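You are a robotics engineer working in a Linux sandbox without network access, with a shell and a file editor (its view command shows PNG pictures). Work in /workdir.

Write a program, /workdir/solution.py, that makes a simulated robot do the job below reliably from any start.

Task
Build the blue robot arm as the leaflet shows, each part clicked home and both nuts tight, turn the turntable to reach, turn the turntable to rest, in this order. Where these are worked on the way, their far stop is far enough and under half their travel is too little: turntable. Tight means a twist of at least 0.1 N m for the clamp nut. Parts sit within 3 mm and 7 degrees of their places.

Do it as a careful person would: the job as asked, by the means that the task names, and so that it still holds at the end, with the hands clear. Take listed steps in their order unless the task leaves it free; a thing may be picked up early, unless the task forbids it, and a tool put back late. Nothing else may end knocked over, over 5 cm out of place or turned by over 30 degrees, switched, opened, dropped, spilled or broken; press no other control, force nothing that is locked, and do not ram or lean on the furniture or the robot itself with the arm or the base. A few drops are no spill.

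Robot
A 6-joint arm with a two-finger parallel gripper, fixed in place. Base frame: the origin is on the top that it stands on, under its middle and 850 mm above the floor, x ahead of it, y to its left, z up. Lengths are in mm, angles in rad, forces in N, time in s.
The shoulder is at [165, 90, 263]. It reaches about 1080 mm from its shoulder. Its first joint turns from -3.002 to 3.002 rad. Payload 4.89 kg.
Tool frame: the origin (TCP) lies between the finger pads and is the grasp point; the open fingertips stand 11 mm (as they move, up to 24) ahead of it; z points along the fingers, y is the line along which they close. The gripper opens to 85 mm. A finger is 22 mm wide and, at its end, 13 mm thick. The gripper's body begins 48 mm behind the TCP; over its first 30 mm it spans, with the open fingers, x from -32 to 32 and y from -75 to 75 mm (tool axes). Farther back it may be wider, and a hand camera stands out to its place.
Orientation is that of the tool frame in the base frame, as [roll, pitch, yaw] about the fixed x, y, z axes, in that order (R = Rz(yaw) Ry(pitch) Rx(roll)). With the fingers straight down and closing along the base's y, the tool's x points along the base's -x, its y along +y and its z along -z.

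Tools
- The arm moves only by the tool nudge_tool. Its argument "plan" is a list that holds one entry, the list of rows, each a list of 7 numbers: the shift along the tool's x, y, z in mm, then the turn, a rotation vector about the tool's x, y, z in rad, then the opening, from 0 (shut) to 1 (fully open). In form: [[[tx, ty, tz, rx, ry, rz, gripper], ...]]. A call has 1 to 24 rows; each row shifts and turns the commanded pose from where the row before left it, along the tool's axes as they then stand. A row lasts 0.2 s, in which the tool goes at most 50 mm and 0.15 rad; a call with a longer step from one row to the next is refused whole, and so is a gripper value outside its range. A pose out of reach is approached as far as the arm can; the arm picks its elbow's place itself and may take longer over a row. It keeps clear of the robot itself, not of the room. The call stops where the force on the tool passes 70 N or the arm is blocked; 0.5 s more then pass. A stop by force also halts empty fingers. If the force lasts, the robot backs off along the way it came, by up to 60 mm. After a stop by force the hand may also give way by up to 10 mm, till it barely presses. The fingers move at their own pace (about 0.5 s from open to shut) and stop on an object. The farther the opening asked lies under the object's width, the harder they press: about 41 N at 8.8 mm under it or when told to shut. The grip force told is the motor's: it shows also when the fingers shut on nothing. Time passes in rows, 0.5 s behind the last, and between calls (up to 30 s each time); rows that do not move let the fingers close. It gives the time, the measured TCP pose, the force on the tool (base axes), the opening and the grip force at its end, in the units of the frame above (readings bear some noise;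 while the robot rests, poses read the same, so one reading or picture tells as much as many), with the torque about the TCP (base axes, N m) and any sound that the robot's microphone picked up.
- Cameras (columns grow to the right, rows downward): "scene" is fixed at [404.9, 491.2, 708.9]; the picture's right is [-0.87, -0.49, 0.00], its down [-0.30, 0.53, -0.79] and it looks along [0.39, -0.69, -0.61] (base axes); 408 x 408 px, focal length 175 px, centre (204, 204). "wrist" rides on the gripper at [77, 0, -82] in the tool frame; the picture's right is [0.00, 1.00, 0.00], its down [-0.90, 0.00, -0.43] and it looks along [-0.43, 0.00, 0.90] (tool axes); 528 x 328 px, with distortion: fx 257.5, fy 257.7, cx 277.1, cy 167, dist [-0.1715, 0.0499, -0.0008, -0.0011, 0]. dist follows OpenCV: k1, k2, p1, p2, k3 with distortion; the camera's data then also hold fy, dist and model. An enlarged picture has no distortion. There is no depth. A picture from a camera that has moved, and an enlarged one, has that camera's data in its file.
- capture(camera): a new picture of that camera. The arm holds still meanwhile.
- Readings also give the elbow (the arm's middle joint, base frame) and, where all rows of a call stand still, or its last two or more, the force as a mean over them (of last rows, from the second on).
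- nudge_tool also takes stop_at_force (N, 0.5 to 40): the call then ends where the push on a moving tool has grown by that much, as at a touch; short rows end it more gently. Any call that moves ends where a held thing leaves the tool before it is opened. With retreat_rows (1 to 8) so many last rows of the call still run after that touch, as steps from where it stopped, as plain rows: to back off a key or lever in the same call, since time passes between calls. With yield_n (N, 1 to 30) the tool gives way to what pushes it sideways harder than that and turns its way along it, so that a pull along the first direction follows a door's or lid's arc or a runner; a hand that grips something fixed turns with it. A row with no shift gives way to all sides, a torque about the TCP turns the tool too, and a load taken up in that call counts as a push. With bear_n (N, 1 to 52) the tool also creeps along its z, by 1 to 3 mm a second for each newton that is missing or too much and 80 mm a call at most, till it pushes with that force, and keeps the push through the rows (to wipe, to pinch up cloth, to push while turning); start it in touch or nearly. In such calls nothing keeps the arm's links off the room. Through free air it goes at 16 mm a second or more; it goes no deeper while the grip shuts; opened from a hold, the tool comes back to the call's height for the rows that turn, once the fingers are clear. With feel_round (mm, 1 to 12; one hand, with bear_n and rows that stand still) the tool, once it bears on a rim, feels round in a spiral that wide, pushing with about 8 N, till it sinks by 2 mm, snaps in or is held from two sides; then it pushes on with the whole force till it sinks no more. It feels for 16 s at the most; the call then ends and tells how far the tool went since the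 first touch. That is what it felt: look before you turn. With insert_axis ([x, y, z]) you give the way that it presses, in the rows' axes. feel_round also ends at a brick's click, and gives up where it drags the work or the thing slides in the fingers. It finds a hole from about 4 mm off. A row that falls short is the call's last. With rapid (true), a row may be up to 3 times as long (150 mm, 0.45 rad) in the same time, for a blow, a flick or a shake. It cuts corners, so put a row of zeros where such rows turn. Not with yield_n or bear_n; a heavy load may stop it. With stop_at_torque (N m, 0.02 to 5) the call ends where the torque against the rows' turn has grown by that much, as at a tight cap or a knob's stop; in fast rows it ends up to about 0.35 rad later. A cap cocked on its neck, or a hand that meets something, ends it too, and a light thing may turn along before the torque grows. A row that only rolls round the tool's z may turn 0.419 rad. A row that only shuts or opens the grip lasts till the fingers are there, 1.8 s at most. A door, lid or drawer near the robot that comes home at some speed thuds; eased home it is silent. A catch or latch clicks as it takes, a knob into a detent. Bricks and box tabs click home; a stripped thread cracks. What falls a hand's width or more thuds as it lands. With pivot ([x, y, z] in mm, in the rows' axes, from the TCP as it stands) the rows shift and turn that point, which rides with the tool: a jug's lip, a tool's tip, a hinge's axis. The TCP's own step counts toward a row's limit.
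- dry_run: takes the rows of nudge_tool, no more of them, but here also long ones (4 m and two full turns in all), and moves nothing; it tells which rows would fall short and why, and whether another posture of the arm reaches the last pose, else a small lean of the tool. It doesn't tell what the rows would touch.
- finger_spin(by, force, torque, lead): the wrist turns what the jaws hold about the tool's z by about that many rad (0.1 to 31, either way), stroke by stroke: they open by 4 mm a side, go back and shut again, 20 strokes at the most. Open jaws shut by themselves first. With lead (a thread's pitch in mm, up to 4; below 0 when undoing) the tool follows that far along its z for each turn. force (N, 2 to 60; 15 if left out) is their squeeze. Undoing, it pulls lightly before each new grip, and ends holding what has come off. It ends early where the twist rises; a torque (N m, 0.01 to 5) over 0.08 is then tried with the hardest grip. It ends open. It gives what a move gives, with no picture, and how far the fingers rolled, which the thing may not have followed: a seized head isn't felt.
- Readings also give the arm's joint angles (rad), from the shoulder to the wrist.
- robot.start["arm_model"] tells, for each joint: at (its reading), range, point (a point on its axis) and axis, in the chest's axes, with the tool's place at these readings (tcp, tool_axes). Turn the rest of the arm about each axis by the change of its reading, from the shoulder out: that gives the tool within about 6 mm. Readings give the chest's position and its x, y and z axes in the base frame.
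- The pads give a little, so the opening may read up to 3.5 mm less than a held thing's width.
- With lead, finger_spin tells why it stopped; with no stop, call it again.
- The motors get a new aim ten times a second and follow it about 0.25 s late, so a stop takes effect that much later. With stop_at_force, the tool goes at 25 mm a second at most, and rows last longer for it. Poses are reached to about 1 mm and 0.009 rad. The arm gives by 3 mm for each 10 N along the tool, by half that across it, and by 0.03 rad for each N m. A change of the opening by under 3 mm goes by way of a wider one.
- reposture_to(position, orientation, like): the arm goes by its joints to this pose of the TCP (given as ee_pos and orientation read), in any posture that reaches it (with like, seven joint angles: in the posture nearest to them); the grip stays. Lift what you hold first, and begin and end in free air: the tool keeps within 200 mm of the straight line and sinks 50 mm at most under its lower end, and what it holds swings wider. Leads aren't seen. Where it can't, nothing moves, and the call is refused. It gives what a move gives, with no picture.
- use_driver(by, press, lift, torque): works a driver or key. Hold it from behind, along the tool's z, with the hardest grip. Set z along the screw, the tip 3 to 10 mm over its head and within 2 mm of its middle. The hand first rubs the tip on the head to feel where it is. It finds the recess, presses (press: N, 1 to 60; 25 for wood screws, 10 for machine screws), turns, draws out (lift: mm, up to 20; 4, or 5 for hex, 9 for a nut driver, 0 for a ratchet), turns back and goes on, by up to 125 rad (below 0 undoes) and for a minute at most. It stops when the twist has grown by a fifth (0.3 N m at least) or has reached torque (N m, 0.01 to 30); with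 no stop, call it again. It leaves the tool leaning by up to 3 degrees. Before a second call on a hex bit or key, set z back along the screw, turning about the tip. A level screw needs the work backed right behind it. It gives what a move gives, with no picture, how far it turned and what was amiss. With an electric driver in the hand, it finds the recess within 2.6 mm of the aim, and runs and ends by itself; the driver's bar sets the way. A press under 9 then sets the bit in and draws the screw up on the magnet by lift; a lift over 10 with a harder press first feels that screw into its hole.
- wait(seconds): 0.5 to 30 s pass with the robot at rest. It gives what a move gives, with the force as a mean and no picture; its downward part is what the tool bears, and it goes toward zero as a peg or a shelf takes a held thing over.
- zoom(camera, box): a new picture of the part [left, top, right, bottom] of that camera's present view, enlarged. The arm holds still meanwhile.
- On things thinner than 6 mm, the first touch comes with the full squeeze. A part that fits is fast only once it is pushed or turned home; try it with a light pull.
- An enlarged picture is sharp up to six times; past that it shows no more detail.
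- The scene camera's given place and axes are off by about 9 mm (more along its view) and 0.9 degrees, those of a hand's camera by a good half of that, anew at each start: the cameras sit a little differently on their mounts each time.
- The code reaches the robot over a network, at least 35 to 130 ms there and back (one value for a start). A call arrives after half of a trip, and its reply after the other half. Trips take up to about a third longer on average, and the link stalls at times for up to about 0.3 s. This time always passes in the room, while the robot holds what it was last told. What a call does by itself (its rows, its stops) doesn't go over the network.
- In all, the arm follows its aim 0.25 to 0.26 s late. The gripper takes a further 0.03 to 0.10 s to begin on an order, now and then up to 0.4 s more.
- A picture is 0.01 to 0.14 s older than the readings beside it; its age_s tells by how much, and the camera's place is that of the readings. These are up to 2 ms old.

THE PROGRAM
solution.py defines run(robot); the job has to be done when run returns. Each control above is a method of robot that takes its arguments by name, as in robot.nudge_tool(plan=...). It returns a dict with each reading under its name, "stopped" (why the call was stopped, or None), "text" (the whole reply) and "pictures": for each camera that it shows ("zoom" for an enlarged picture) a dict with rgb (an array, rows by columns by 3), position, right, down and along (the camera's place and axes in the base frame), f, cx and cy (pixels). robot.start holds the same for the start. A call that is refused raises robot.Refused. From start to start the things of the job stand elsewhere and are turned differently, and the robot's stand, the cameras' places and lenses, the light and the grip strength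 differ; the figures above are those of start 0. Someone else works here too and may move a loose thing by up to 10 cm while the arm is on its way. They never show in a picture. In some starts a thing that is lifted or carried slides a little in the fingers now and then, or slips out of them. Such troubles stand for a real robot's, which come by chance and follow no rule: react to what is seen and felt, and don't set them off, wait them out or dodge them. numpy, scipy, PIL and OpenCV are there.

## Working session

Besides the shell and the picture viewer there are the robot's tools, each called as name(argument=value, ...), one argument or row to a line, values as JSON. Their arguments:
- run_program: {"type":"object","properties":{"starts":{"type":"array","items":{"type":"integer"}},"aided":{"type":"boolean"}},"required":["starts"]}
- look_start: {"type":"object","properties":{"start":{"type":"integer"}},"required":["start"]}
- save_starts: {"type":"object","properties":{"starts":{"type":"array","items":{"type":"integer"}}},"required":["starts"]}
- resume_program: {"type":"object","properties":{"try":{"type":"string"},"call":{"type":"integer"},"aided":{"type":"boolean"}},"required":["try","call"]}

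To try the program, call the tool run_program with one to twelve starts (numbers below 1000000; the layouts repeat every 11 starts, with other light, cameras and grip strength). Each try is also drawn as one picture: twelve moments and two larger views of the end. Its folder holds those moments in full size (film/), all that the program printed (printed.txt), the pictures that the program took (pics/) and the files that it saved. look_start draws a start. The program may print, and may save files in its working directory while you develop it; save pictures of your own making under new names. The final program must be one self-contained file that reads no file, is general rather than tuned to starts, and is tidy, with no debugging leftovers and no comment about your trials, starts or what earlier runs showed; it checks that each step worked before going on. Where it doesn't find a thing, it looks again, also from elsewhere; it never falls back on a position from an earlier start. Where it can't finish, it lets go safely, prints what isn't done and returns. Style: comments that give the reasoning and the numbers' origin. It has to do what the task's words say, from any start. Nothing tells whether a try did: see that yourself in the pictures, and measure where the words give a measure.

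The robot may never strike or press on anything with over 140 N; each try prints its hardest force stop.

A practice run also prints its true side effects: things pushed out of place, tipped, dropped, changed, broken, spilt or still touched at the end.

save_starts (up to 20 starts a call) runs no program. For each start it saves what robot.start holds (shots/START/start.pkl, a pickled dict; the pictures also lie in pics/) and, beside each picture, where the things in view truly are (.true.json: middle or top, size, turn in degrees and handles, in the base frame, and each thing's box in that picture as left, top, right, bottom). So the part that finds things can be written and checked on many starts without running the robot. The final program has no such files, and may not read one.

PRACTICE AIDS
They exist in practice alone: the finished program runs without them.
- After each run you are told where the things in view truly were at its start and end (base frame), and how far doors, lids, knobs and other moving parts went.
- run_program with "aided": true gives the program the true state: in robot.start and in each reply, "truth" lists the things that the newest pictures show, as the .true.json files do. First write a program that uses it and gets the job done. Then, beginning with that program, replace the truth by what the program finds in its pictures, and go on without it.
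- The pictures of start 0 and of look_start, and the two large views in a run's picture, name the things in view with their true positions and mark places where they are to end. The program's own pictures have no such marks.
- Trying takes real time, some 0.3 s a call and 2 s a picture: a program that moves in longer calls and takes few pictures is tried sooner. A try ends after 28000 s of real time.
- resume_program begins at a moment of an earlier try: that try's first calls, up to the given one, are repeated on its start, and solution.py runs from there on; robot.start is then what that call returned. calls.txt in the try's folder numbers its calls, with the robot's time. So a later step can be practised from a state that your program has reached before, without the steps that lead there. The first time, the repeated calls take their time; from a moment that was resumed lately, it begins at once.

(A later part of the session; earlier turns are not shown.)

```bash
cd /workdir && cat src/g_plan.py
```

```text
# ---------------------------------------------------------------- planning
# Choices are made by cost: 1 is a slight drawback, such as a hand that leans by 45 degrees; infinity can't be done.

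ROOM, TIGHT = 12.0, 7.0       # how much wider than a part the fingers open; the lesser where things are close
APPROACH = 30.0               # the hand comes to a grip, and leaves it, along its own axis over this far
HOVER = 12.0                  # a part is brought this far over the mouth of its seat
AGAIN = 5.0                   # the cost of putting a part down to take it anew
STEEPEST = 1.15               # the most that the hand leans at a part on the bench: then its body is about to touch
LINK = 62.0                   # the radius of the wrist's housings, with some to spare


@functools.lru_cache(None)
def swept(width, room=0.0, travel=0.0):
    """The boxes that the hand fills while it opens by room and draws back by travel."""
    shut, opened = hand_boxes(width), hand_boxes(min(FULL, width + room))
    boxes = np.stack([np.minimum(shut[:, 0], opened[:, 0]) - travel * Z, np.maximum(shut[:, 1], opened[:, 1])], 1)
    boxes[4:] += [[-2], [2]]      # only the fingers' ends are known exactly
    return boxes


def box_corners(boxes):
    return boxes[:, list(itertools.product((0, 1), repeat=3)), (0, 1, 2)].reshape(-1, 3)


def nearest(points, boxes):
    """The least distance from points to boxes, up to 20 mm."""
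    points = points[np.all((points > boxes[:, 0].min(0) - 20) & (points < boxes[:, 1].max(0) + 20), axis=1)].astype(np.float32)
    low, high = boxes.astype(np.float32).transpose(1, 2, 0)[..., None]
    outside = np.maximum(np.maximum(low - points.T[:, None], points.T[:, None] - high), 0)
    return np.sqrt(np.square(outside).sum(0).min(initial=400))


def crowding(clearance):
    """The cost of passing this near to something: poses are reached to about 1 mm, and things are seen to 0.5."""
    return np.inf if clearance < 1.5 else 0.15 * max(0.0, 5 - clearance) ** 2


def over_ground(height):
    """The clearance that a height counts as: the ground is known well, and a light touch on it does no harm."""
    return height + 2.3 if height > 1.2 else 0.0


def cheapest(bounds, extra):
    """The index for which bounds[index] + extra(*index) is least, and that sum; extra is dear and never below 0."""
    best, least = None, np.inf
    for flat in np.argsort(bounds, axis=None):
        index = np.unravel_index(flat, bounds.shape)
        if bounds[index] >= least:
            break
        total = bounds[index] + extra(*index)
        if total < least:
            best, least = index, total
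    return best, least


def within_reach(T):
    """This tool pose, leaned out or in no more than the arm needs to reach it."""
    sideways = cross(unit((T[:3, 3] - FIRST_AXIS) * (1, 1, 0)), Z)
    for lean in sorted(np.arange(-0.8, 0.81, 0.1), key=abs):
        leaned = tool_pose(T[:3, 3], apply(pose(turn=lean * sideways), T[:3, 2]), np.clip(roll_of(T), 0.001 - ROLL, ROLL - 0.001))
        if links(leaned) is not None:
            return leaned
    return T


class Space:
    """The free room over the bench, with these parts left out and more (solid, pose) pairs put in.

    Things are taken as points on their skins: all of them within 100 mm of near, a few of them elsewhere.
    """

    def __init__(self, bench, but=(), near=None, more=()):
        self.bench, self.things = bench, bench.things(but) + list(more)
        points = np.vstack([apply(T, solid.skin) for solid, T in self.things])
        points = points[points[:, 2] > bench.ground(points) + 0.5]
        self.points = self.few = points[np.unique(np.floor(points / 6) @ (1, 1e3, 1e6), return_index=True)[1]]
        if near is not None:
            self.points = np.vstack([self.few, points[np.linalg.norm(points - near, axis=1) < 100]])
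        self.tall = self.few[self.few[:, 2] > 45]

    def off_furniture(self, points, radius=0.0):
        """The leaflet leans on its stand right behind the base, before a cabinet: all stays in front of both."""
        _, y, z = apply(inv(self.bench.base), points).T
        return np.all((y + 1.2 * radius < np.minimum(75 + 0.7 * z, 260)) | (z - radius > 450))

    def arm_fits(self, T):
        points = links(T)
        if points is None:
            return False
        points = np.vstack([points, (points[1:] + points[:-1]) / 2])
        return (points[:, 2].min() > LINK + 15 and self.off_furniture(points, LINK)
                and np.square(self.tall[:, None] - points).sum(2).min(initial=np.inf) > LINK ** 2)

    def room_round(self, T, boxes):
        """How far boxes at this pose stay from everything."""
        corners = apply(T, box_corners(boxes))
        over = over_ground((corners[:, 2] - self.bench.ground(corners, spare=2)).min())
        return min(over, nearest(apply(inv(T), self.points), boxes)) if over and self.off_furniture(corners) else 0.0

    def clearance(self, T, boxes):
        """How far the hand, given as boxes, stays from everything at this tool pose (0 where the arm can't be so)."""
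        room = self.room_round(T, boxes)
        return room if room and self.arm_fits(T) else 0.0

    def grip_cost(self, T, width, room, lift):
        """The cost of being at this grip with the fingers open, and of rising from it by lift with them shut."""
        if links(T) is None or links(drawn_back(T, APPROACH)) is None or links(raised(T, lift)) is None:
            return np.inf
        cost = crowding(self.clearance(T, swept(width, room, APPROACH)))
        for height in (0.3 * lift, lift):
            if cost < np.inf and self.clearance(raised(T, height), swept(width)) < 2:
                return np.inf
        return cost + 0.03 * roll_of(T) ** 2

    def spots(self, part):
        """Points on the parts board to put a part down at: the emptiest first, and those in easy reach."""
        spots = apply(self.bench.board, [(x, y, BOARD[2]) for x in range(-200, 201, 20) for y in range(-60, 61, 20)])
        free = np.array([np.linalg.norm((self.few - spot)[:, :2], axis=1).min() for spot in spots])
        far = np.linalg.norm((spots - FIRST_AXIS)[:, :2], axis=1)
        inside = (BOARD[:2] - abs(apply(inv(self.bench.board), spots)[:, :2])).min(1)
        return spots[np.argsort((np.maximum(0, part.solid.reach + 45 - free) / 20) ** 2 + ((far - 630) / 200) ** 2
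                                + (np.maximum(0, part.solid.reach + 25 - inside) / 20) ** 2)]

    def route(self, start, goal, bodies, margin=15):
        """Poses to go by from start to goal: up, across at a safe height and down; None if no way is found.

        bodies are (pose in the tool's frame, boxes) pairs: the hand and what it holds.
        """
        def room(T):
            return min(self.room_round(T @ H, boxes) for H, boxes in bodies) if self.arm_fits(T) else 0.0

        ends = [(T[:3, 3], 0.7 * room(T)) for T in (start, goal)]

        def clear(*stops):
            for A, B in zip(stops, stops[1:]):
                for T in between(A, B, 25, 0.15):
                    # The margin is kept from everything, but for near the ends, which may be closer themselves.
                    wanted = min([margin] + [own + 0.01 * margin * np.linalg.norm(T[:3, 3] - end) for end, own in ends])
                    if room(T) < wanted or links(T) is None:
                        return False
            return True

        def exits(T, height):
            """Ways from an end up to this height: straight, or first out from under whatever is over it."""
            front, inward = -self.bench.base[:3, 1], unit((FIRST_AXIS - T[:3, 3]) * (1, 1, 0))
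            for away in (np.zeros(3), -80 * T[:3, 2], 100 * front + 30 * Z, 200 * front + 30 * Z, 100 * inward + 30 * Z,
                         30 * Z - 100 * inward):
                out = within_reach(shifted(T, away))
                top = within_reach(raised(out, max(0, height - out[2, 3])))
                if clear(T, out, top):
                    yield [out, top]

        hang = max(T[2, 3] - apply(T @ H, box_corners(boxes))[:, 2].min() for T in (start, goal) for H, boxes in bodies)
        low = 90 + hang       # over all loose things, also over those that someone has moved
        if (min(start[2, 3], goal[2, 3]) > low or gap(start, goal)[0] < 40) and clear(start, goal):
            return [goal]
        detour = apply(self.bench.base, (-200, -260, 0))
        for height in sorted({low, max(low, start[2, 3], goal[2, 3]), max(low, 200), 290 + hang}):
            for up, down in itertools.product(*(itertools.islice(exits(T, height), 3) for T in (start, goal))):
                A, B = up[-1], down[-1]
                middle = within_reach(tool_pose(detour + height * Z, A[:3, 2] + B[:3, 2] - Z, (roll_of(A) + roll_of(B)) / 2))
                for via in ([], [middle]):
                    if clear(A, *via, B):
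                        stops = [start] + up + via + down[::-1] + [goal]
                        return [Q for P, Q in zip(stops, stops[1:]) if max(gap(P, Q)) > 0.01]
        return self.route(start, goal, bodies, 7) if margin > 7 else None

    def stance(self, target, distance, rolls, acrosses, unlike=None, aside=0.3):
        """A free tool pose from which the camera sees target, at this distance and one of these rolls and angles
        across the picture. Where there is a choice it looks from 30 degrees off plumb, and unlike another sight line."""
        leans = [np.zeros(3)] + [np.tan(lean) * level(k * np.pi / 4) for lean in (0.15, 0.3, 0.45, 0.6, 0.8) for k in range(8)]
        poses, costs = [], []
        for lean, roll in itertools.product(leans, rolls):
            R = tool_pose(target, -Z - lean, roll)[:3, :3]
            for across in acrosses:
                ray = R @ unit([-np.tan(aside), np.tan(across), 1])
                poses.append(pose(target - distance * ray - R @ CAMERA[:3, 3], R))
                costs.append(4 * lean @ lean + 0.2 * abs(roll) + (len(acrosses) > 1) * ((angle(ray, -Z) - 0.55) / 0.25) ** 2
                             + (0 if unlike is None else (max(0, 0.9 - angle(ray, unlike)) / 0.2) ** 2))
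        blockers = [(solid, T) for solid, T in self.things if apply(T, solid.corners)[:, 2].max() > target[2] + 60]
        spots = target + 20 * np.array([Z, X + Z, Y + Z, Z - X, Z - Y])

        def hindrance(k):
            if self.clearance(poses[k], swept(FULL)) < 18:
                return np.inf
            return 2.0 * hidden(spots, apply(poses[k], CAMERA[:3, 3]), blockers).sum()

        best, _ = cheapest(np.array(costs), hindrance)
        return None if best is None else poses[best[0]]


class Grasps:
    """The ways to hold a part: tool poses in its frame, with their widths and what speaks against them."""

    def __init__(self, part):
        self.part, rows = part, []
        for *spans, axis, turn in (grip + (0.0,) * (5 - len(grip)) for grip in part.grips):
            R, spans = pose(turn=turn * Z)[:3, :3], np.array(spans, float)
            lines = [[spans[k].mean()] if k == axis else np.arange(spans[k, 0] + 0.25, spans[k, 1], 0.5) for k in range(3)]
            face = np.array(list(itertools.product(*lines))) @ R.T
            close, width = R[:, axis], round(np.ptp(spans[axis]), 1)
            for slope in np.arange(24) * np.pi / 12:
                ahead = R @ (np.cos(slope) * np.roll(X, axis + 1) + np.sin(slope) * np.roll(X, axis + 2))
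                rows += self.across_face(face, close, ahead, width)
        self.G, self.width, self.hold, self.push = (np.array(column) for column in zip(*rows))
        self.own_cost = functools.lru_cache(None)(self.own_cost)
        self.failures = np.zeros(len(rows))

    def across_face(self, face, close, ahead, width):
        """The grasps on a face (given as points half a mm apart) with the fingers pointing along ahead."""
        side, centre, rows = cross(close, ahead), face.mean(0), []
        turns = [axes(ahead, sign * side) for sign in SIDES]
        deep, wide = (face - centre) @ ahead, (face - centre) @ side
        weight = (self.part.weight_at - centre) @ np.column_stack([ahead, side])
        count = max(1, int((wide.max() + 3) / 5))
        for offset in 5.0 * np.arange(-count, count + 1):
            d, w = deep[abs(wide - offset) < 11], wide[abs(wide - offset) < 11]
            for depth in (4.5, 6, 8, 11, 14):
                tip = d.min() + depth
                sure = 0.25 * np.count_nonzero((abs(w - offset) < 9.5) & (d < tip - 1.5))       # mm2, if it is 1.5 mm off
                if sure < 10 or tip > d.max() + 3.5:
                    continue
                touch = np.array([d[d < tip], w[d < tip]])
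                middle = touch.mean(1)
                spread = np.sqrt(touch.var(1).sum())          # friction resists a twist in proportion to this
                hold = ((2.5 / spread) ** 2 + 40 / sure + np.square((weight - middle) / 12 / spread).sum()
                        + ((middle[1] - offset) / 12) ** 2 + (depth / 30) ** 2)
                lever = np.hypot(*(centre + middle[0] * ahead + middle[1] * side)[:2])      # it goes home along its own z axis
                push = (lever / 2.5 / spread) ** 2
                if self.part.threaded and (ahead[2] > -0.999 or offset):
                    push = np.inf                             # the wrist has to spin it about that axis
                rows += [(pose(centre + side * offset + ahead * (tip - fingertip(width)), R), width, hold, push) for R in turns]
        return rows

    def own_cost(self, g):
        """The cost of the part's other features being in the hand's way."""
        points = apply(inv(self.G[g]), self.part.solid.skin)
        boxes, beside = swept(self.width[g], ROOM, APPROACH), abs(points[:, 1]) > self.width[g] / 2 + 0.7
        return crowding(min(nearest(points[beside], boxes[:4]), nearest(points[::3], boxes[4:])))

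    def slant(self, R, steepest):
        """For each of the part's symmetries and each grasp: the cost of the hand's lean if the part is turned so."""
        ups = np.array([R[2, :3] @ S[:3, :3] for S in self.part.symmetries])
        lean = np.arccos(np.clip(-ups @ self.G[:, :3, 2].T, -1, 1))
        return np.where(lean < steepest, (lean / 0.8) ** 2, np.inf)

    def headroom(self, R):
        """For each of the part's symmetries and each grasp: how far the open hand's lowest point is over the part's."""
        ups = np.array([R[2, :3] @ S[:3, :3] for S in self.part.symmetries])
        heights = np.einsum("si,gij->sgj", ups, self.G[:, :3])
        over = heights[..., 3] - (self.part.solid.corners @ ups.T).min(0)[:, None]
        for width in set(self.width):
            over[:, self.width == width] += (heights[:, self.width == width, :3] @ box_corners(swept(width, ROOM)).T).min(2)
        return over

    def taking(self, R):
        """For each grasp: the cost of using it on the part lying so on an empty, level surface."""
        return (self.slant(R, STEEPEST) + np.vectorize(lambda height: crowding(over_ground(height)))(self.headroom(R))).min(0)

    def leaving(self, R):
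        """For each of the part's symmetries and each grasp: the cost of letting it go in this attitude. It has to fall
        a few mm where the hand would meet the ground first."""
        drop = np.maximum(0, 2 - self.headroom(R))
        return self.slant(R, STEEPEST) + np.where(drop < 12, drop / 2, np.inf)

    def releases(self):
        """The ways to put the part down, as (the number of a resting attitude, the attitude that it is let go in, the
        cost for each grasp). Let go on a corner it topples, so it can be turned farther than the hand can lean."""
        part, ways = self.part, []
        for rest, (R, steady) in enumerate(zip(part.rests, part.steadiness)):
            for tilt, k in [(0, 0), *itertools.product((0.3, 0.6, 0.9, 1.15, 1.35), range(8))]:
                tilted, farther = (pose(turn=a * level(k * np.pi / 4))[:3, :3] @ R for a in (tilt, tilt + 0.15))
                if not tilt or (part.falls_to(tilted[2], R) and part.falls_to(farther[2], R)):
                    fall = np.subtract(*(((part.weight_at - part.solid.corners) @ A[2]).max() for A in (tilted, R)))
                    risk = (0.35 / steady) ** 2 * (1 + fall / 3) + (tilt > 0) + 2 * tilt
                    ways.append((rest, tilted, self.leaving(tilted).min(0) + risk))
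        return ways

    def spurn(self, g):
        """Makes a grasp that has failed, and those like it, dearer: by twice as much each time."""
        alike = (self.width == self.width[g]) & (self.G[:, :3, 2] @ self.G[g, :3, 2] > 0.95)
        self.hold = self.hold + 1.5 * alike * 2 ** self.failures
        self.failures += alike


# The grasp's number, the part's pose that it goes with, how much wider the fingers open, whether it leads straight
# to the seat, how far askew it comes, and the cost of the whole way to the seat.
Step = collections.namedtuple("Step", "g T room straight twist cost")


class Planner:
    """Finds how to get a part to its seat: in one go, or by putting it down in between, turned or within better reach."""

    def __init__(self, bench, part, more=(), gone=()):
        self.bench, self.part, self.grasps = bench, part, part.grasps
        self.seat = bench.seat_of(part)
        self.here, self.there = (Space(bench, [part, *gone], apply(T, part.solid.centre), more) for T in (part.T, self.seat))
        self.seat_slant = self.grasps.slant(self.seat, 1.65)
        self.seat_bound = self.seat_slant.min(0) + self.grasps.push
        self.at_seat = functools.lru_cache(None)(self.at_seat)

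    def at_seat(self, g):
        """The seat's pose (of those that look alike) that suits this grasp, and the cost beyond seat_bound."""
        G, width, seats = self.grasps.G[g], self.grasps.width[g], [self.seat @ S for S in self.part.symmetries]
        best, cost = cheapest(self.seat_slant[:, g] - np.nan_to_num(self.seat_slant[:, g].min(), posinf=0),
                              lambda s: self.there.grip_cost(seats[s] @ G, width, TIGHT, self.part.depth + HOVER))
        return (None if best is None else seats[best[0]]), cost

    def at_rest(self, space, T, g):
        """How wide the fingers open for this grasp on the part lying at T, and the cost."""
        G, width = self.grasps.G[g], self.grasps.width[g]
        cost = space.grip_cost(T @ G, width, ROOM, 35)
        tight = 0.7 + space.grip_cost(T @ G, width, TIGHT, 35) if cost > 0.7 else np.inf
        return (ROOM, cost) if cost <= tight else (TIGHT, tight)

    def by_parking(self, onward):
        """For each grasp: the cost of putting the part down from it and going on, given that of going on from each rest."""
        return AGAIN + np.min([cost + onward[rest] for rest, _, cost in self.grasps.releases], axis=0)

    def onward(self):
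        """For each resting attitude: the cost of the best way on to the seat, and its first grasp."""
        grasps = self.grasps
        takings = [grasps.taking(R) + grasps.hold for R in self.part.rests]
        ways = [cheapest(cost + self.seat_bound,
                         lambda g: np.inf if grasps.own_cost(g) == np.inf else grasps.own_cost(g) + self.at_seat(g)[1])
                for cost in takings]
        for _ in range(2):
            later = self.by_parking([cost for _, cost in ways])
            ways = [min(way, cheapest(cost + later, grasps.own_cost), key=lambda way: way[1]) for way, cost in zip(ways, takings)]
        return [cost for _, cost in ways], [index and index[0] for index, _ in ways]

    def first_step(self, straight=True, twist=0.0):
        """The best way to begin, or None; unless straight is allowed it is one that puts the part down again.

        With a twist the fingers come that much askew, so that they turn the part where it lies as they shut.
        """
        grasps = self.grasps
        bounds = grasps.slant(self.part.T, STEEPEST) + grasps.hold

        @functools.lru_cache(None)
        def taking(s, g):
            if grasps.own_cost(g) == np.inf:
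                return None, None, np.inf
            T = self.part.T @ self.part.symmetries[s]
            T, room, cost = self.twisting(T, g, twist) if twist else (T, *self.at_rest(self.here, T, g))
            return T, room, cost + grasps.own_cost(g)

        best, cost = None, np.inf
        if straight:
            best, cost = cheapest(bounds + self.seat_bound, lambda s, g: taking(s, g)[2] if taking(s, g)[2] == np.inf
                                  else taking(s, g)[2] + self.at_seat(g)[1])
        if cost > AGAIN + 2:
            other, longer = cheapest(bounds + self.by_parking(self.onward[0]), lambda s, g: taking(s, g)[2])
            if longer < cost:
                best, cost, straight = other, longer, False
        return best and Step(best[1], *taking(*best)[:2], straight, twist, cost)

    def twisting(self, T, g, twist):
        """For a grasp that comes askew: the pose into which it turns the part, how wide it opens, and the cost."""
        G, width, skin = self.grasps.G[g], self.grasps.width[g], self.part.solid.skin[::3]
        turned = about(apply(T @ G, Z * (fingertip(width) - 4)), twist * Z) @ T
        room = round(ROOM + 24 * np.tan(abs(twist)) + width * (1 / np.cos(twist) - 1))
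        cost = self.here.grip_cost(turned @ G, width, room, 10) if width + room < FULL else np.inf
        if cost < np.inf:
            points = apply(turned, skin)
            if (nearest(apply(inv(turned @ G) @ T, skin), swept(width + room, 0, APPROACH)) < 2
                    or np.any(points[:, 2] < self.bench.ground(points) - 1.5) or self.bench.taken(points, self.part)):
                cost = np.inf
        return turned, room, cost

    def shove(self):
        """For a part that cannot be gripped where it lies: the pose of the shut hand behind it, and the push that takes
        it to where it can be. None if there is no such push."""
        bench, part, grasps = self.bench, self.part, self.grasps
        points, weight = apply(part.T, part.solid.skin[::2]), apply(part.T, part.weight_at)

        def astray(point):
            return (abs(apply(inv(bench.board), point)[:2]) - BOARD[:2]).max()

        for far, k in itertools.product((30, 60, 100, 140), range(16)):
            push = far * level(heading(bench.board[:3, 0]) + k * np.pi / 8)
            if astray(weight + push) > max(80, astray(weight)) or any(
                    np.any(bench.ground(moved) > moved[:, 2] + 2) or bench.taken(moved, part)
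                    for moved in points + np.linspace(push / 6, push, 6)[:, None]):
                continue
            end = bench.tipped(part, shifted(part.T, push))
            space = Space(bench, [part], weight + push)
            _, cost = cheapest(grasps.slant(end, 0.9) + grasps.hold, lambda s, g: grasps.own_cost(g) if grasps.own_cost(g) == np.inf
                               else self.at_rest(space, end @ part.symmetries[s], g)[1])
            T = self.behind(points, weight, push) if cost < 6 else None
            if T is not None:
                return T, push
        return None

    def behind(self, points, weight, push):
        """A pose from which the shut fingertips can push through the weight of a thing with these points, or None."""
        hand, way = swept(0), unit(push)
        leans = [np.zeros(3)] + [np.tan(lean) * level(heading(way) + k * np.pi / 2) for lean in (0.25, 0.5) for k in range(4)]
        for height, lean, aside, k in itertools.product((2.5, BOARD[2] + 3.5), leans, (0, 6, -6), range(4)):
            T = pose(weight + aside * cross(Z, way), axes(lean - Z, level(heading(way) + k * np.pi / 2))) @ pose(-fingertip(0) * Z)
            T = raised(T, height - apply(T, box_corners(hand))[:, 2].min())
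            while nearest(apply(inv(T), points), swept(0, 0, APPROACH)) < 3:
                T = shifted(T, -2 * way)
            touches = nearest(apply(inv(shifted(T, 9 * way + 1.5 * Z)), points), hand[:4]) == 0
            if touches and all(self.here.clearance(shifted(T, step), swept(0, 0, APPROACH)) > 2.5
                               for step in np.linspace(0 * push, push + 4 * way, 8)):
                return T
        return None

    def parking(self, g, H):
        """Where on the parts board to put down the part, held by grasp g at H in the tool's frame, so that it can be
        taken on from there, even once the whole arm is built: its pose as it is let go, and as it will lie then.
        None if there is no such place."""
        bench, part, grasps = self.bench, self.part, self.grasps
        onward, following = self.onward
        space = Space(bench, [part], more=bench.to_come(part))
        spots, corners = space.spots(part)[:40], part.solid.corners
        turns = [pose(turn=Z * k * np.pi / 6)[:3, :3] for k in range(12)]
        for rest, tilted, costs in sorted(grasps.releases, key=lambda way: way[2][g] + onward[way[0]])[:6]:
            if costs[g] + onward[rest] == np.inf:
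                break
            R, G = part.rests[rest], grasps.G[following[rest]]
            S = part.symmetries[grasps.leaving(tilted)[:, g].argmin()]
            again = min(part.symmetries, key=lambda S: (R[2] @ (S @ G)[:3, :3]) @ Z + abs((R[2] @ (S @ G)[:3, :3]) @ Y))
            foot = corners[(corners @ tilted[2]).argmin()]
            drop = max(0, 2 - ((apply(S @ inv(H), box_corners(swept(grasps.width[g], ROOM))) - foot) @ tilted[2]).min())

            def poses(i, k):
                lying = bench.laid(part, turns[k] @ R, spots[i])
                return pose((*apply(lying, foot)[:2], BOARD[2] + drop), turns[k] @ tilted) @ pose(-foot) @ S, lying

            def trouble(i, k):
                leaving, lying = poses(i, k)
                if (np.any(abs(apply(inv(bench.board) @ lying, corners)[:, :2]) > np.subtract(BOARD[:2], 6))
                        or min(nearest(apply(inv(T), space.few), part.solid.boxes) for T in (leaving, lying)) < 14):
                    return np.inf
                cost = space.grip_cost(leaving @ inv(H), grasps.width[g], ROOM, 35)
                return cost if cost == np.inf else cost + self.at_rest(space, lying @ again, following[rest])[1]

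            best, _ = cheapest(np.add.outer(0.3 * np.arange(len(spots)), np.zeros(len(turns))), trouble)
            if best:
                return poses(*best)
        return None
```

```bash
cd /workdir && cat src/h_job.py | head -330
```

```text
# ---------------------------------------------------------------- the job

REACH = np.radians(120)       # the turntable's mark and far stop; REST is its other stop, at 0
PITCH = 0.8                   # of the M5 studs
TIGHT_TWIST = 0.11            # N m; a nut is tight from 0.1 on


class Job:
    def __init__(self, robot):
        self.arm, self.bench = Robot(robot), Bench()
        self.held = self.H = self.grip = None     # the part in the hand, its pose in the tool's frame, and the grasp's number
        self.reached = self.rested = False
        self.doubts = []

    # ------------------------------------------------------------ moving

    def check_hold(self):
        part = self.held
        if part and (self.arm.width < part.grasps.width[self.grip] - 5 or "left the tool" in (self.arm.stopped or "")):
            part.T, self.held = self.bench.laid(part, (self.arm.T @ self.H)[:3, :3], self.arm.T[:3, 3]), None
            raise Setback("it slipped out of the fingers")

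    def travel(self, goal):
        """Goes to a tool pose by a free way."""
        arm = self.arm
        if self.held:
            bodies = [(np.eye(4), swept(round(arm.width))), (self.H, self.held.solid.boxes)]
        else:
            bodies = [(np.eye(4), swept(round(min(arm.width, arm.aim)), round(abs(arm.width - arm.aim))))]
        stops = Space(self.bench, [self.held], arm.T[:3, 3]).route(arm.T, goal, bodies)
        if stops is None:
            raise Setback("no free way was found")
        for stop in stops:
            arrived = arm.move(stop)
            self.check_hold()
            if not arrived:
                raise Setback(f"the arm stopped on its way: {arm.stopped}")

    def visit(self, target, distance, rolls=(0,), acrosses=(0,), **wishes):
        """Brings the camera before a point; tells whether there is a free place for it."""
        T = Space(self.bench).stance(target, distance, rolls, acrosses, **wishes)
        if T is not None:
            self.arm.aim = FULL
            self.travel(T)
        return T is not None

    # ------------------------------------------------------------ looking

    def close_looks(self, target, size, distance=210):
        """Two views of a point along sight lines that lie well apart."""
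        views, sight = [], None
        for _ in range(2):
            if any(self.visit(target, far, (0, 1.5, -1.5), (0, 0.45, -0.45), unlike=sight) for far in (distance, 1.5 * distance)):
                views.append(self.arm.look(target, size))
                sight = target - views[-1].camera[:3, 3]
        if not views:
            raise Setback("the camera cannot be brought there")
        return views

    def find_base(self):
        """Finds the base by its blue turntable, from high over the bench ahead, then to either side."""
        arm, stand = self.arm, Solid(SHAPES["base"] + SHAPES["turntable"])
        arm.move(within_reach(raised(arm.T, max(0, 400 - arm.T[2, 3]))))
        for bearing in (0, -0.5, 0.5, -1, 1):
            outward = level(bearing)
            arm.move(tool_pose(FIRST_AXIS + 520 * outward + 250 * Z, 0.45 * outward - Z, 0))
            sketch = Sketch(arm.look(FIRST_AXIS + 720 * outward - 263 * Z, 2000, balance=True), 2.5)
            spots = [sketch.rays_end(seed, DECK) for seed in sketch.blobs("blue", 6000)]
            best = None, FAIR
            for spot in [spot for spot in spots if np.linalg.norm(spot - FIRST_AXIS) < 1200][:4]:
                view = arm.look(spot, 260, balance=True)
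                sketch = Sketch(view, 1.5)
                guesses = [sketch.match(stand, planar(pose(sketch.rays_end(seed, DECK), turn * Z)))
                           for seed in sketch.blobs("blue", 7000) for turn in np.arange(0, 2 * np.pi, 0.06)]
                if guesses:
                    T = max(guesses, key=lambda guess: guess[0])[1]
                    best = max(best, fit(stand, T, [view], (6, 3, 1.5), loose=(9, 9, 6, 0.015, 0.015, 0.1)), key=lambda entry: entry[1])
            if best[0] is not None:
                self.bench.set_stand(best[0], best[0])
                if self.calibrate(stand):
                    return
        raise Stuck("the base was not found")

    def calibrate(self, stand):
        """The camera sits up to a centimetre off its told place. Views of the base that differ in distance, in roll
        and in where it lies in the picture tell that from the base's own place."""
        target, views = self.bench.base[:3, 3] + 60 * Z, []
        for distance, roll, across in ((400, 0, 0), (270, 0, 0.55), (180, 0, 0), (270, 1.6, -0.5), (220, -1.6, 0), (270, -1.6, 0.5)):
            if self.visit(target, distance, (roll,), (across,)):
                views.append(self.arm.look(target, 140))
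        if len(views) < 4:
            return False
        T, supports = calibrate(stand, self.bench.base, views)
        if sorted(supports)[1] < 0.8 * SURE:      # glare may spoil one view
            self.arm.mount[:] = np.eye(4)
            return False
        self.bench.set_stand(T, T)
        return True

    def bring_base_near(self):
        """The nuts are spun with the hand upright, which the arm can do to 915 mm from its first axis. A base that
        stands too far off for that is slid nearer by its servo cradle (48 mm wide), though less than 5 cm."""
        arm, bench = self.arm, self.bench
        first = bench.base[:3, 3]
        inward = (FIRST_AXIS - first) * (1, 1, 0)
        way = min(44, np.linalg.norm(inward) - 845)
        if way < 20:
            return
        grips = [within_reach(bench.turntable @ pose((0, -3, 70.7 + fingertip(48)), axes(-Z, side * Y))) for side in SIDES]
        grip = min(grips, key=lambda T: abs(roll_of(T) + 0.5))
        arm.aim = 48 + ROOM
        self.travel(within_reach(raised(grip, 35)))
        if arm.move(grip, step=5, stop_at_force=6) or gap(arm.T, grip)[0] < 2:
            arm.open(0)
            start, goal = arm.T, shifted(arm.T, way * unit(inward))
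            for _ in range(3):        # the arm gives by some mm under the 12 N that it takes
                if gap(arm.T, goal)[0] < 2 or not arm.move(goal, step=3, stop_at_force=30):
                    break
            moved = (arm.T[:3, 3] - start[:3, 3]) * (1, 1, 0)
            bench.set_stand(shifted(bench.base, moved), shifted(bench.turntable, moved))
        self.let_go(48 + ROOM)
        if bench.track(self.close_looks(bench.base[:3, 3] + 40 * Z, 200, 280), True, (12, 6, 3, 1.5)) < FAIR:
            raise Stuck("the base was not seen again after sliding it nearer")

    def find_board(self):
        """The parts lie on and round a plywood board before the base."""
        bench, views = self.bench, []
        for x in (-180, -420, 120):
            if self.visit(apply(bench.base, (x, -200, 0)), 620):
                views.append(self.arm.look(apply(bench.base, (x, -200, 0)), 2000))
                score, T = bench.spot_board(views)
                if score > 0.6:
                    bench.board = T
                    return
        raise Stuck("the parts board was not found")

    def tiles(self, rings):
        """Views 230 x 370 mm large that overlap along the board: first of the board itself, then of what is round it."""
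        bench, views = self.bench, []
        spots = [[(x, 0, 0) for x in range(-340, 341, 170)] + [(x, 0, 0.4) for x in range(255, -256, -170)],
                 [(x, y, 0) for y in (-190, 190) for x in range(-425, 426, 170)] + [(510, 0, 0), (-510, 0, 0)]]
        for x, y, across in itertools.chain(*spots[:rings]):
            target = apply(bench.board, (x, y, 0))
            if self.visit(target, 400, acrosses=(across,)):
                views.append(self.arm.look(target, 230))
        return views

    def survey(self, views):
        """Brings what is known of the loose parts up to date with these views."""
        bench = self.bench
        for part in bench.loose():
            if part.T is not None and any(view.inside(view.project(part.middle)[0], 25) for view in views):
                T, support = bench.measure(part, part.T, views, (4, 2, 1.5))
                part.T = T if support > FAIR else None
        bench.search([part for part in bench.loose() if part.T is None], views)

    def find_parts(self):
        views = self.tiles(1)
        self.bench.fit_board(views)
        self.survey(views)

    def locate(self, part):
        """Measures a part from close by. If it isn't where it was, it is sought round there, then farther and farther."""
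        bench, last = self.bench, None if part.T is None else part.middle
        for rings in (None, 0, 1, 2, 2):
            if rings is not None:
                part.T = None
                if rings or last is not None:
                    self.survey(self.tiles(rings) if rings else self.close_looks(last * (1, 1, 0), 270, 330))
            if part.T is None:
                continue
            seemed = part.middle
            views = self.close_looks(seemed, part.size)
            part.T, support = bench.examine(part, views)
            if support < PLAIN:
                T = part.T
                if bench.search([part], views, PLAIN)[part] > 1.1 * support:
                    T, support = bench.examine(part, views)
                part.T = T
            if support > 0.8 * SURE:
                return views if np.linalg.norm(part.middle - seemed) < 12 else self.locate(part)
            if rings is not None:
                part.not_at.append(seemed)
        part.T = None
        raise Stuck(f"the {part.name} was not found")

    def regard(self, view):
        """Sees where the held part is between the pads.

        One picture tells little along its sight line. So a small shift is taken to lie across that line; a large one
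        is a slide, which goes straight down, or a swing about the pads.
        """
        arm, solid = self.arm, self.held.solid
        T, pads, close = arm.T @ self.H, apply(arm.T, Z * (fingertip(arm.width) - 4)), arm.T[:3, 1]
        sight, down = (pose(pads, axes(way - close * (way @ close), cross(close, way))) for way in (pads - view.camera[:3, 3], -Z))
        P, support = fit(solid, T, [view], (1.5, 1), (), (1, 0.3, 0.15, 0.01, 0.015, 0.01), sight)
        shifted_far = gap(P, T, apply(inv(T), pads))[0] > 1.2
        if shifted_far or support < SURE:
            slid, other = max((fit(solid, T, [view], (4, 2, 1), (), (0.3, 0.3, 5, 0.01, 0.15, 0.01), down,
                                   first=shifted(about(pads, swing * close) @ T, far * down[:3, 2]))
                               for far, swing in itertools.product((0, 4, 9), (0, -0.2, 0.2, -0.45, 0.45))), key=lambda entry: entry[1])
            if other > support + (-0.03 if shifted_far else 0.1):
                P, support = slid, other
        if support > 0.7 * FAIR:
            self.H = inv(arm.T) @ P

    def inspect(self):
        """Looks over all that has been built; what has come off counts as loose again. Tells whether all sits."""
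        bench, fine = self.bench, True
        split = bench.parts.index(bench.named("upper arm"))
        for group, low in ((bench.parts[:split], True), (bench.parts[split:], False)):
            parts = [part for part in group if part.seated]
            if not parts:
                continue
            corners = np.vstack([apply(part.T, part.solid.corners) for part in parts])
            views = self.close_looks((corners.min(0) + corners.max(0)) / 2, 0.7 * np.linalg.norm(np.ptp(corners, axis=0)) + 30, 300)
            bench.track(views, low, (10, 5, 2.5, 1.2))
            for part in parts:
                carried = part.carrier in ("base", "turntable") or bench.named(part.carrier).seated
                if not (carried and bench.sits(part, views)):
                    part.seated = fine = False
        return fine

    # ------------------------------------------------------------ handling

    def take(self, part, step, views):
        """Grips a part as planned, after a last look from right before it."""
        arm, bench, grasps = self.arm, self.bench, part.grasps
        G, width = grasps.G[step.g], grasps.width[step.g]
        arm.aim = min(FULL, width + step.room)
        self.travel(drawn_back(step.T @ G, APPROACH))
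        view = arm.look(part.middle, part.size)
        blockers = bench.things(but=[part])
        T, support = fit(part.solid, part.T, [view], (4, 2, 1.5), blockers, (4, 4, 0.05, 0.004, 0.004, 0.1))
        if support < 0.6 * FAIR or gap(T, part.T, part.solid.centre)[0] > 3 or (gap(T, part.T)[1] > 0.08 and not part.threaded):
            raise Setback("it no longer lies where it did")
        T, _ = fit(part.solid, part.T, views + [view], (1.5, 1), blockers, (1, 1, 0.05, 0.004, 0.004, 1e-3 if part.threaded else 0.03))
        part.T = T @ inv(part.T) @ step.T
        goal = part.T @ G
        arm.settle(drawn_back(goal, 20), within=(0.6, 0.008))
        if arm.move(goal, step=4, stop_at_force=6) and gap(arm.T, goal)[0] > 0.7:
            arm.move(goal, stop_at_force=6)
        if gap(arm.T, goal)[0] > 2.5:
            arm.move(drawn_back(goal, APPROACH), step=10)
            raise Setback("the fingers met something on their way to it")
        arm.open(0)
        if not -4.5 < arm.width - width < 3:
            shut = arm.width
            self.let_go(width + step.room)
            raise Setback(f"the fingers shut to {shut:.0f} mm on it, not to {width:.0f}")
        # The pads centre and align the part; only its place between them is left as it was.
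        off = inv(arm.T) @ goal
        self.held, self.grip, self.H = part, step.g, pose(off[:3, 3] * (1, 0, 1), rotvec(off) * Y) @ inv(G)
        if step.twist:
            self.let_go(width + ROOM)
        elif self.is_fast():
            if part.threaded:
                self.tighten()
            self.leave_seated(part)
        else:
            arm.move(raised(arm.T, 35), step=10)
            self.check_hold()

    def is_fast(self):
        """Tries a held part that stands in its seat with a light pull: it may have clicked unheard."""
        arm, part, start = self.arm, self.held, self.arm.T
        off = apply(arm.T @ self.H, part.solid.centre) - apply(self.bench.seat_of(part), part.solid.centre)
        if np.hypot(*off[:2]) > 5 or not -10 < off[2] < part.depth:
            return False
        # The arm gives by 3 mm under the 10 N that would lift the base.
        came = arm.move(raised(start, 7), step=1, stop_at_force=5)
        self.check_hold()
        if not came:
            arm.move(start)
        return not came

    def leave_seated(self, part):
        """Lets go of a part that is home, and sees that it stays there."""
        self.let_go(part.grasps.width[self.grip] + TIGHT)
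        part.T, part.seated = self.bench.seat_of(part), True
        if not self.bench.sits(part, [self.arm.look(part.middle, part.size)]) and not self.inspect():
            raise Setback("it is not seen in its seat")

    def let_go(self, opening, back=APPROACH):
        arm = self.arm
        if self.held:
            self.held.T, self.held = arm.T @ self.H, None
        arm.open(min(FULL, opening))
        arm.move(within_reach(drawn_back(arm.T, back)), step=8)

    def park(self, planner):
        """Puts the held part down on the board."""
        arm, part, width = self.arm, self.held, self.held.grasps.width[self.grip]
        for _ in range(3):
            H, place = self.H, planner.parking(self.grip, self.H)
            if place is None:
                raise Setback("there is no room to put it down")
            leaving, lying = place
            self.travel(raised(leaving @ inv(H), 20))
            self.regard(arm.look(apply(arm.T @ H, part.solid.centre), part.size))
            if np.all(np.less(gap(H, self.H, part.solid.centre), (2, 0.08))):
                break
        stands = apply(leaving, part.solid.corners)[:, 2].min() < BOARD[2] + 0.1       # else it has to fall a few mm
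        arm.move(raised(arm.T, -24 if stands else -20), step=2.5, stop_at_force=3)
        # A part that is to topple needs room to do so between the fingers.
        topples = all(angle(leaving[2, :3], (lying @ S)[2, :3]) > 0.2 for S in part.symmetries)
        wide = topples and Space(self.bench, [part], arm.T[:3, 3]).clearance(arm.T, swept(width, 40, APPROACH)) > 3
        self.let_go(width + (40 if wide else ROOM), 2 * APPROACH if topples else APPROACH)
        part.T = lying

    def insert(self, planner):
        """Brings the held part over its seat, lines it up by one picture of both, and puts it home."""
        arm, bench, part = self.arm, self.bench, self.held
        way_round, width = inv(planner.seat) @ planner.at_seat(self.grip)[0], part.grasps.width[self.grip]
        base = "only" if part.carrier == "base" else False

        def goal(height):
            return raised(bench.seat_of(part) @ way_round @ inv(self.H), height)

        for _ in range(4):
            self.travel(goal(part.depth + HOVER))
            aim = goal(0)
            view = arm.look(bench.seat_of(part)[:3, 3] + (part.depth + 10) * Z, max(110, part.size + 20))
            self.regard(view)
            if bench.track([view], base, blockers=[(part.solid, arm.T @ self.H)]) < FAIR:
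                bench.track([view], base, (12, 6, 3, 1.5), [(part.solid, arm.T @ self.H)])
            if part.threaded and (np.hypot(*self.H[:2, 3]) > 1.3 or gap(self.H, inv(part.grasps.G[self.grip]))[0] > 3.5):
                raise Setback("it has slid too far in the fingers to be spun")
            if np.any(np.greater(gap(aim, goal(0)), (3, 0.06))):
                if Space(bench, [part], goal(0)[:3, 3]).grip_cost(goal(0), width, TIGHT, part.depth + 3) == np.inf:
```

```bash
cd /workdir && cat src/h_job.py | tail -n +331
```

```text
                    raise Setback("it has slid in the fingers so that they would be in the way")
                continue
            arm.settle(goal(part.depth + 3), self.H[:3, 3], (0.35, 0.006))
            self.check_hold()
            if self.screw_on() if part.threaded else (self.press_home() or (self.height() < 3 and self.is_fast())):
                return self.leave_seated(part)
            arm.move(raised(arm.T, part.depth + 6 - self.height()), step=3, stop_at_force=10)
            self.check_hold()
        raise Setback("it did not go into its seat")

    def height(self):
        """Of the held part over its seat."""
        return (self.arm.T @ self.H)[2, 3] - self.bench.seat_of(self.held)[2, 3]

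    def bear(self, force, **options):
        """Pushes straight down with this force."""
        self.arm.send([self.arm.T] * 3, bear_n=force, insert_axis=[float(v) for v in -self.arm.T[2, :3]], **options)
        self.check_hold()

    def press_home(self):
        """Lowers the held part to a touch, then feels it in and pushes till it clicks. Tells whether it is home."""
        arm, part = self.arm, self.held
        overhang = np.linalg.norm((self.bench.seat_of(part) - self.bench.turntable)[:2, 3]) > 60 and part.carrier != "base"
        arm.has_heard("snap")
        touched = not arm.move(raised(arm.T, -self.height() - 5), step=1.5 if overhang else 2.5, stop_at_force=4)
        self.check_hold()
        # Out on the forearm, more than 12 N could tip the base, which weighs little more than that.
        for force in (6, 9, 12) if overhang else (10, 15, 22):
            if arm.has_heard("snap") or (not part.clicks and touched and self.height() < 1.5):
                return True
            if not touched or self.height() < -6:
                return False
            self.bear(force, feel_round=2)
        return arm.has_heard("snap") or (not part.clicks and self.height() < 1.5)

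    def screw_on(self):
        """Sets the held nut on its stud and screws it tight; tells whether it found the stud."""
        arm = self.arm
        # The thread takes it 4.4 mm over the bar; on the stud's end it would stand 6.2 mm over it.
        touched = not arm.move(raised(arm.T, 1.5 - self.height()), step=1.5, stop_at_force=3)
        self.check_hold()
        if touched and self.height() > 5.6:
            self.bear(5, feel_round=2)
        if touched:
            self.tighten()
        return touched

    def tighten(self):
        """Spins the held nut down its stud, clockwise from above, then turns it on with the hardest grip."""
        arm, nut, width = self.arm, self.held, self.held.grasps.width[self.grip]
        seated = pose(self.bench.seat_of(nut)[:3, 3] + nut.grasps.G[self.grip][2, 3] * Z, arm.T[:3, :3])
        nut.T, self.held = arm.T @ self.H, None       # from here on the fingers keep letting go of it

        def spin(by, force, torque):
            text = arm.call("finger_spin", by=by, force=force, torque=torque, lead=PITCH)["text"]
            arm.aim = width + 8                       # as the call leaves the fingers
            if "nothing" in text:
                self.let_go(width + ROOM)
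                raise Setback("it fell off its stud")
            # The tool follows the thread even while the pads slip on the nut, and may creep aside.
            arm.move(raised(seated, max(0, arm.T[2, 3] - seated[2, 3])))
            return "rose to the torque" in text

        def stands_twist():
            arm.open(0)
            arm.send([arm.T @ pose(turn=0.025 * k * Z) for k in range(1, 25)], stop_at_torque=TIGHT_TWIST)
            stood = "torque" in (arm.stopped or "")
            arm.open(width + 8)
            return stood

        # It runs freely for 6 turns, of which a call makes 2 or 3. On the bar the twist grows by 0.1 N m in 0.15 rad.
        # The pads slip at 0.006 N m for each newton of grip, so a weak grip gets it tight but never feels 0.2 N m.
        down = 0
        for _ in range(8):
            if spin(31, 15, 0.06):
                down += 1
                spin(6, 60, 0.2)
                if stands_twist():
                    return
                if down == 3:
                    self.doubts.append(f"the {nut.name} is down, but the pads slip on it under {TIGHT_TWIST} N m")
                    return
        self.let_go(width + ROOM)
        raise Setback("it did not come down its stud")

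    # ------------------------------------------------------------ building

    def plan(self, part, straight=True):
        """A planner and its first step for a part; the step is None if there is no way."""
        planner = Planner(self.bench, part)
        steps = (planner.first_step(straight, twist) for twist in (0, 0.35, -0.35, 0.7, -0.7))
        return planner, next(filter(None, steps), None)

    def handle(self, part, straight=True):
        """Takes a part one step on: into its seat, if that is allowed and can be done in one go."""
        views = self.locate(part)
        planner, step = self.plan(part, straight)
        if step is None:
            return self.make_room(part, planner)
        try:
            self.take(part, step, views)
            if self.held and step.straight:
                self.insert(planner)
            elif self.held:
                self.park(planner)
        except Setback as setback:
            if "no longer lies" not in str(setback):
                part.grasps.spurn(step.g)
            raise

    def make_room(self, part, planner):
        """For a part that cannot be gripped where it lies: moves the loose part that is in the way, or else pushes
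        the part itself into the open."""
        arm, bench = self.arm, self.bench
        skin = apply(part.T, part.solid.skin[::9])
        distance = {other: other.solid.distance(apply(inv(other.T), skin)).min()
                    for other in bench.loose() if other is not part and other.T is not None}
        near = sorted((other for other in distance if distance[other] < 40), key=distance.get)
        shove = None if near and Planner(bench, part, gone=near).first_step() else planner.shove()
        if shove is None:
            for other in near:
                if self.plan(other, False)[1]:
                    return self.handle(other, False)
            shove = planner.shove()
        if shove is None:
            raise Setback("no grip on it was found")
        start, push = shove
        arm.aim = 0
        self.travel(drawn_back(start, APPROACH))
        if arm.move(start, step=4, stop_at_force=4):
            arm.move(shifted(start, push + 4 * unit(push)), step=4, stop_at_force=5)
            part.T = bench.tipped(part, shifted(part.T, (arm.T - start)[:3, 3] - 4 * unit(push)))
        arm.move(shifted(arm.T, -2 * unit(push)), drawn_back(arm.T, APPROACH), step=8)

    def next_part(self):
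        """The part to handle next and whether it is to go into its seat. Before the arm rises and reaches out over
        the bench, the parts that would then be hard to get at are moved."""
        part, *later = self.bench.loose()
        if part.name == "upper arm":
            for other in later:
                if other.T is not None and not other.cleared and apply(inv(self.bench.base), other.middle)[1] > -150:
                    other.cleared = True
                    step = Planner(self.bench, other, self.bench.to_come(other), later[:later.index(other)] + [part]).first_step()
                    if step is None or step.cost > AGAIN + 4:
                        return other, False
        return part, True

    def recover(self):
        """After a setback: gets the hand empty and free, and what is known up to date."""
        arm, part = self.arm, self.held
        if part:
            try:
                self.park(Planner(self.bench, part))
            except Setback:
                if self.held:
                    self.put_aside()
        elif arm.aim < arm.width:
            arm.open(min(FULL, arm.width + TIGHT))
        if arm.has_heard("pop"):
            self.inspect()

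    def put_aside(self):
        """Sets the held part down as it hangs from the upright hand, on the emptiest spot of the board."""
        arm, part = self.arm, self.held
        over = within_reach(tool_pose(Space(self.bench, [part]).spots(part)[0] + 150 * Z, -Z, roll_of(arm.T)))
        try:
            self.travel(over)
        except Setback:       # then it feels its way there, high over the work
            arm.move(*(within_reach(raised(T, 330 - T[2, 3])) for T in (arm.T, over)), over, stop_at_force=6)
        lowest = apply(arm.T @ self.H, part.solid.corners)[:, 2].min()
        arm.move(raised(arm.T, BOARD[2] - 3 - lowest), step=4, stop_at_force=3)
        self.let_go(arm.width + ROOM)

    def build(self):
        tries = collections.Counter()
        while self.bench.loose() or not self.inspect():
            part, straight = self.next_part()
            tries[part] += 1
            if tries[part] > 14:
                raise Stuck(f"the {part.name} could not be put in")
            try:
                self.handle(part, straight)
                if self.arm.has_heard("pop"):
                    self.inspect()
            except Setback as setback:
                print(f"{part.name}: {setback}")
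                with contextlib.suppress(Setback):
                    self.recover()

    # ------------------------------------------------------------ the turntable

    def astride(self, turned, lean, side):
        """The tool pose with the fingers on either side of the forearm's beam, 12 mm down, at this turntable angle."""
        bench = self.bench
        beam = bench.base @ pose(turn=turned * Z) @ inv(bench.turntable) @ bench.named("forearm").T
        z = unit(np.tan(lean) * unit((bench.base[:3, 3] - FIRST_AXIS) * (1, 1, 0)) - Z)
        return pose(apply(beam, (-56, 0, 10)) - z * fingertip(22), axes(z, side * beam[:3, 0]))

    def turn_to(self, goal):
        """Leads the built arm round to one of its stops between loose fingers, which put no twist on its joints."""
        arm, bench = self.arm, self.bench
        start, way = bench.turned, 1 if goal else -1
        for lean, side in itertools.product(np.arange(0, 0.6, 0.1), SIDES):
            poses = [self.astride(turned, lean, side) for turned in np.linspace(-0.25, REACH + 0.25, 14)]
            if (all(links(T) is not None and links(drawn_back(T, APPROACH)) is not None for T in poses)
                    and abs(np.diff([roll_of(T) for T in poses])).max() < 1):
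                break
        else:
            raise Stuck("the forearm cannot be reached all the way round")
        arm.aim = 22
        self.travel(drawn_back(self.astride(start, lean, side), APPROACH))
        if arm.move(self.astride(start, lean, side), step=3, stop_at_force=4):
            # The beam lags the fingers by about 0.07 rad. The last stretch goes at 3 mm a second, so as to touch gently.
            near = goal - way * 0.08
            if way * (near - start) > 0:
                arm.follow([self.astride(a, lean, side) for a in np.linspace(start, near, 2 + int(abs(near - start) / 0.04))], stop_at_force=7)
            else:
                near = start
            if not arm.stopped:
                arm.follow([self.astride(a, lean, side) for a in np.arange(near, goal + way * 0.2, way * 0.007)], stop_at_force=4)
            arm.move(self.astride(goal, lean, side), step=2)
            bench.set_stand(bench.base, bench.base @ pose(turn=goal * Z))
        arm.move(drawn_back(arm.T, APPROACH), step=8)
        views = self.close_looks(apply(bench.turntable, (-60, 0, 120)), 300, 380)
        bench.track(views, True, (12, 6, 3, 1.5))
        return abs(bench.turned - goal) < 0.05

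    def do(self):
        self.find_base()
        self.bring_base_near()
        self.find_board()
        self.find_parts()
        self.build()
        self.reached = any(self.turn_to(REACH) for _ in range(3))
        self.rested = any(self.turn_to(0) for _ in range(3))

    def finish(self):
        """Leaves the hand empty, open and clear of the work, and tells what is not done."""
        if self.held:
            self.put_aside()
        if self.bench.base is not None:
            with contextlib.suppress(Setback):
                self.visit(apply(self.bench.base, (-220, -220, 0)), 420)
        undone = ([f"the {part.name} is not in" for part in self.bench.loose()] + self.doubts
                  + ["the turntable was not turned to REACH"] * (not self.reached)
                  + ["the turntable was not turned back to REST"] * (not self.rested))
        print("Not done: " + "; ".join(undone) + "." if undone else "The arm is built, and was turned to REACH and back to REST.")


def run(robot):
    job = Job(robot)
    try:
        job.do()
    except (Stuck, Setback, robot.Refused) as trouble:
        print(f"Giving up: {trouble}.")
    job.finish()
```

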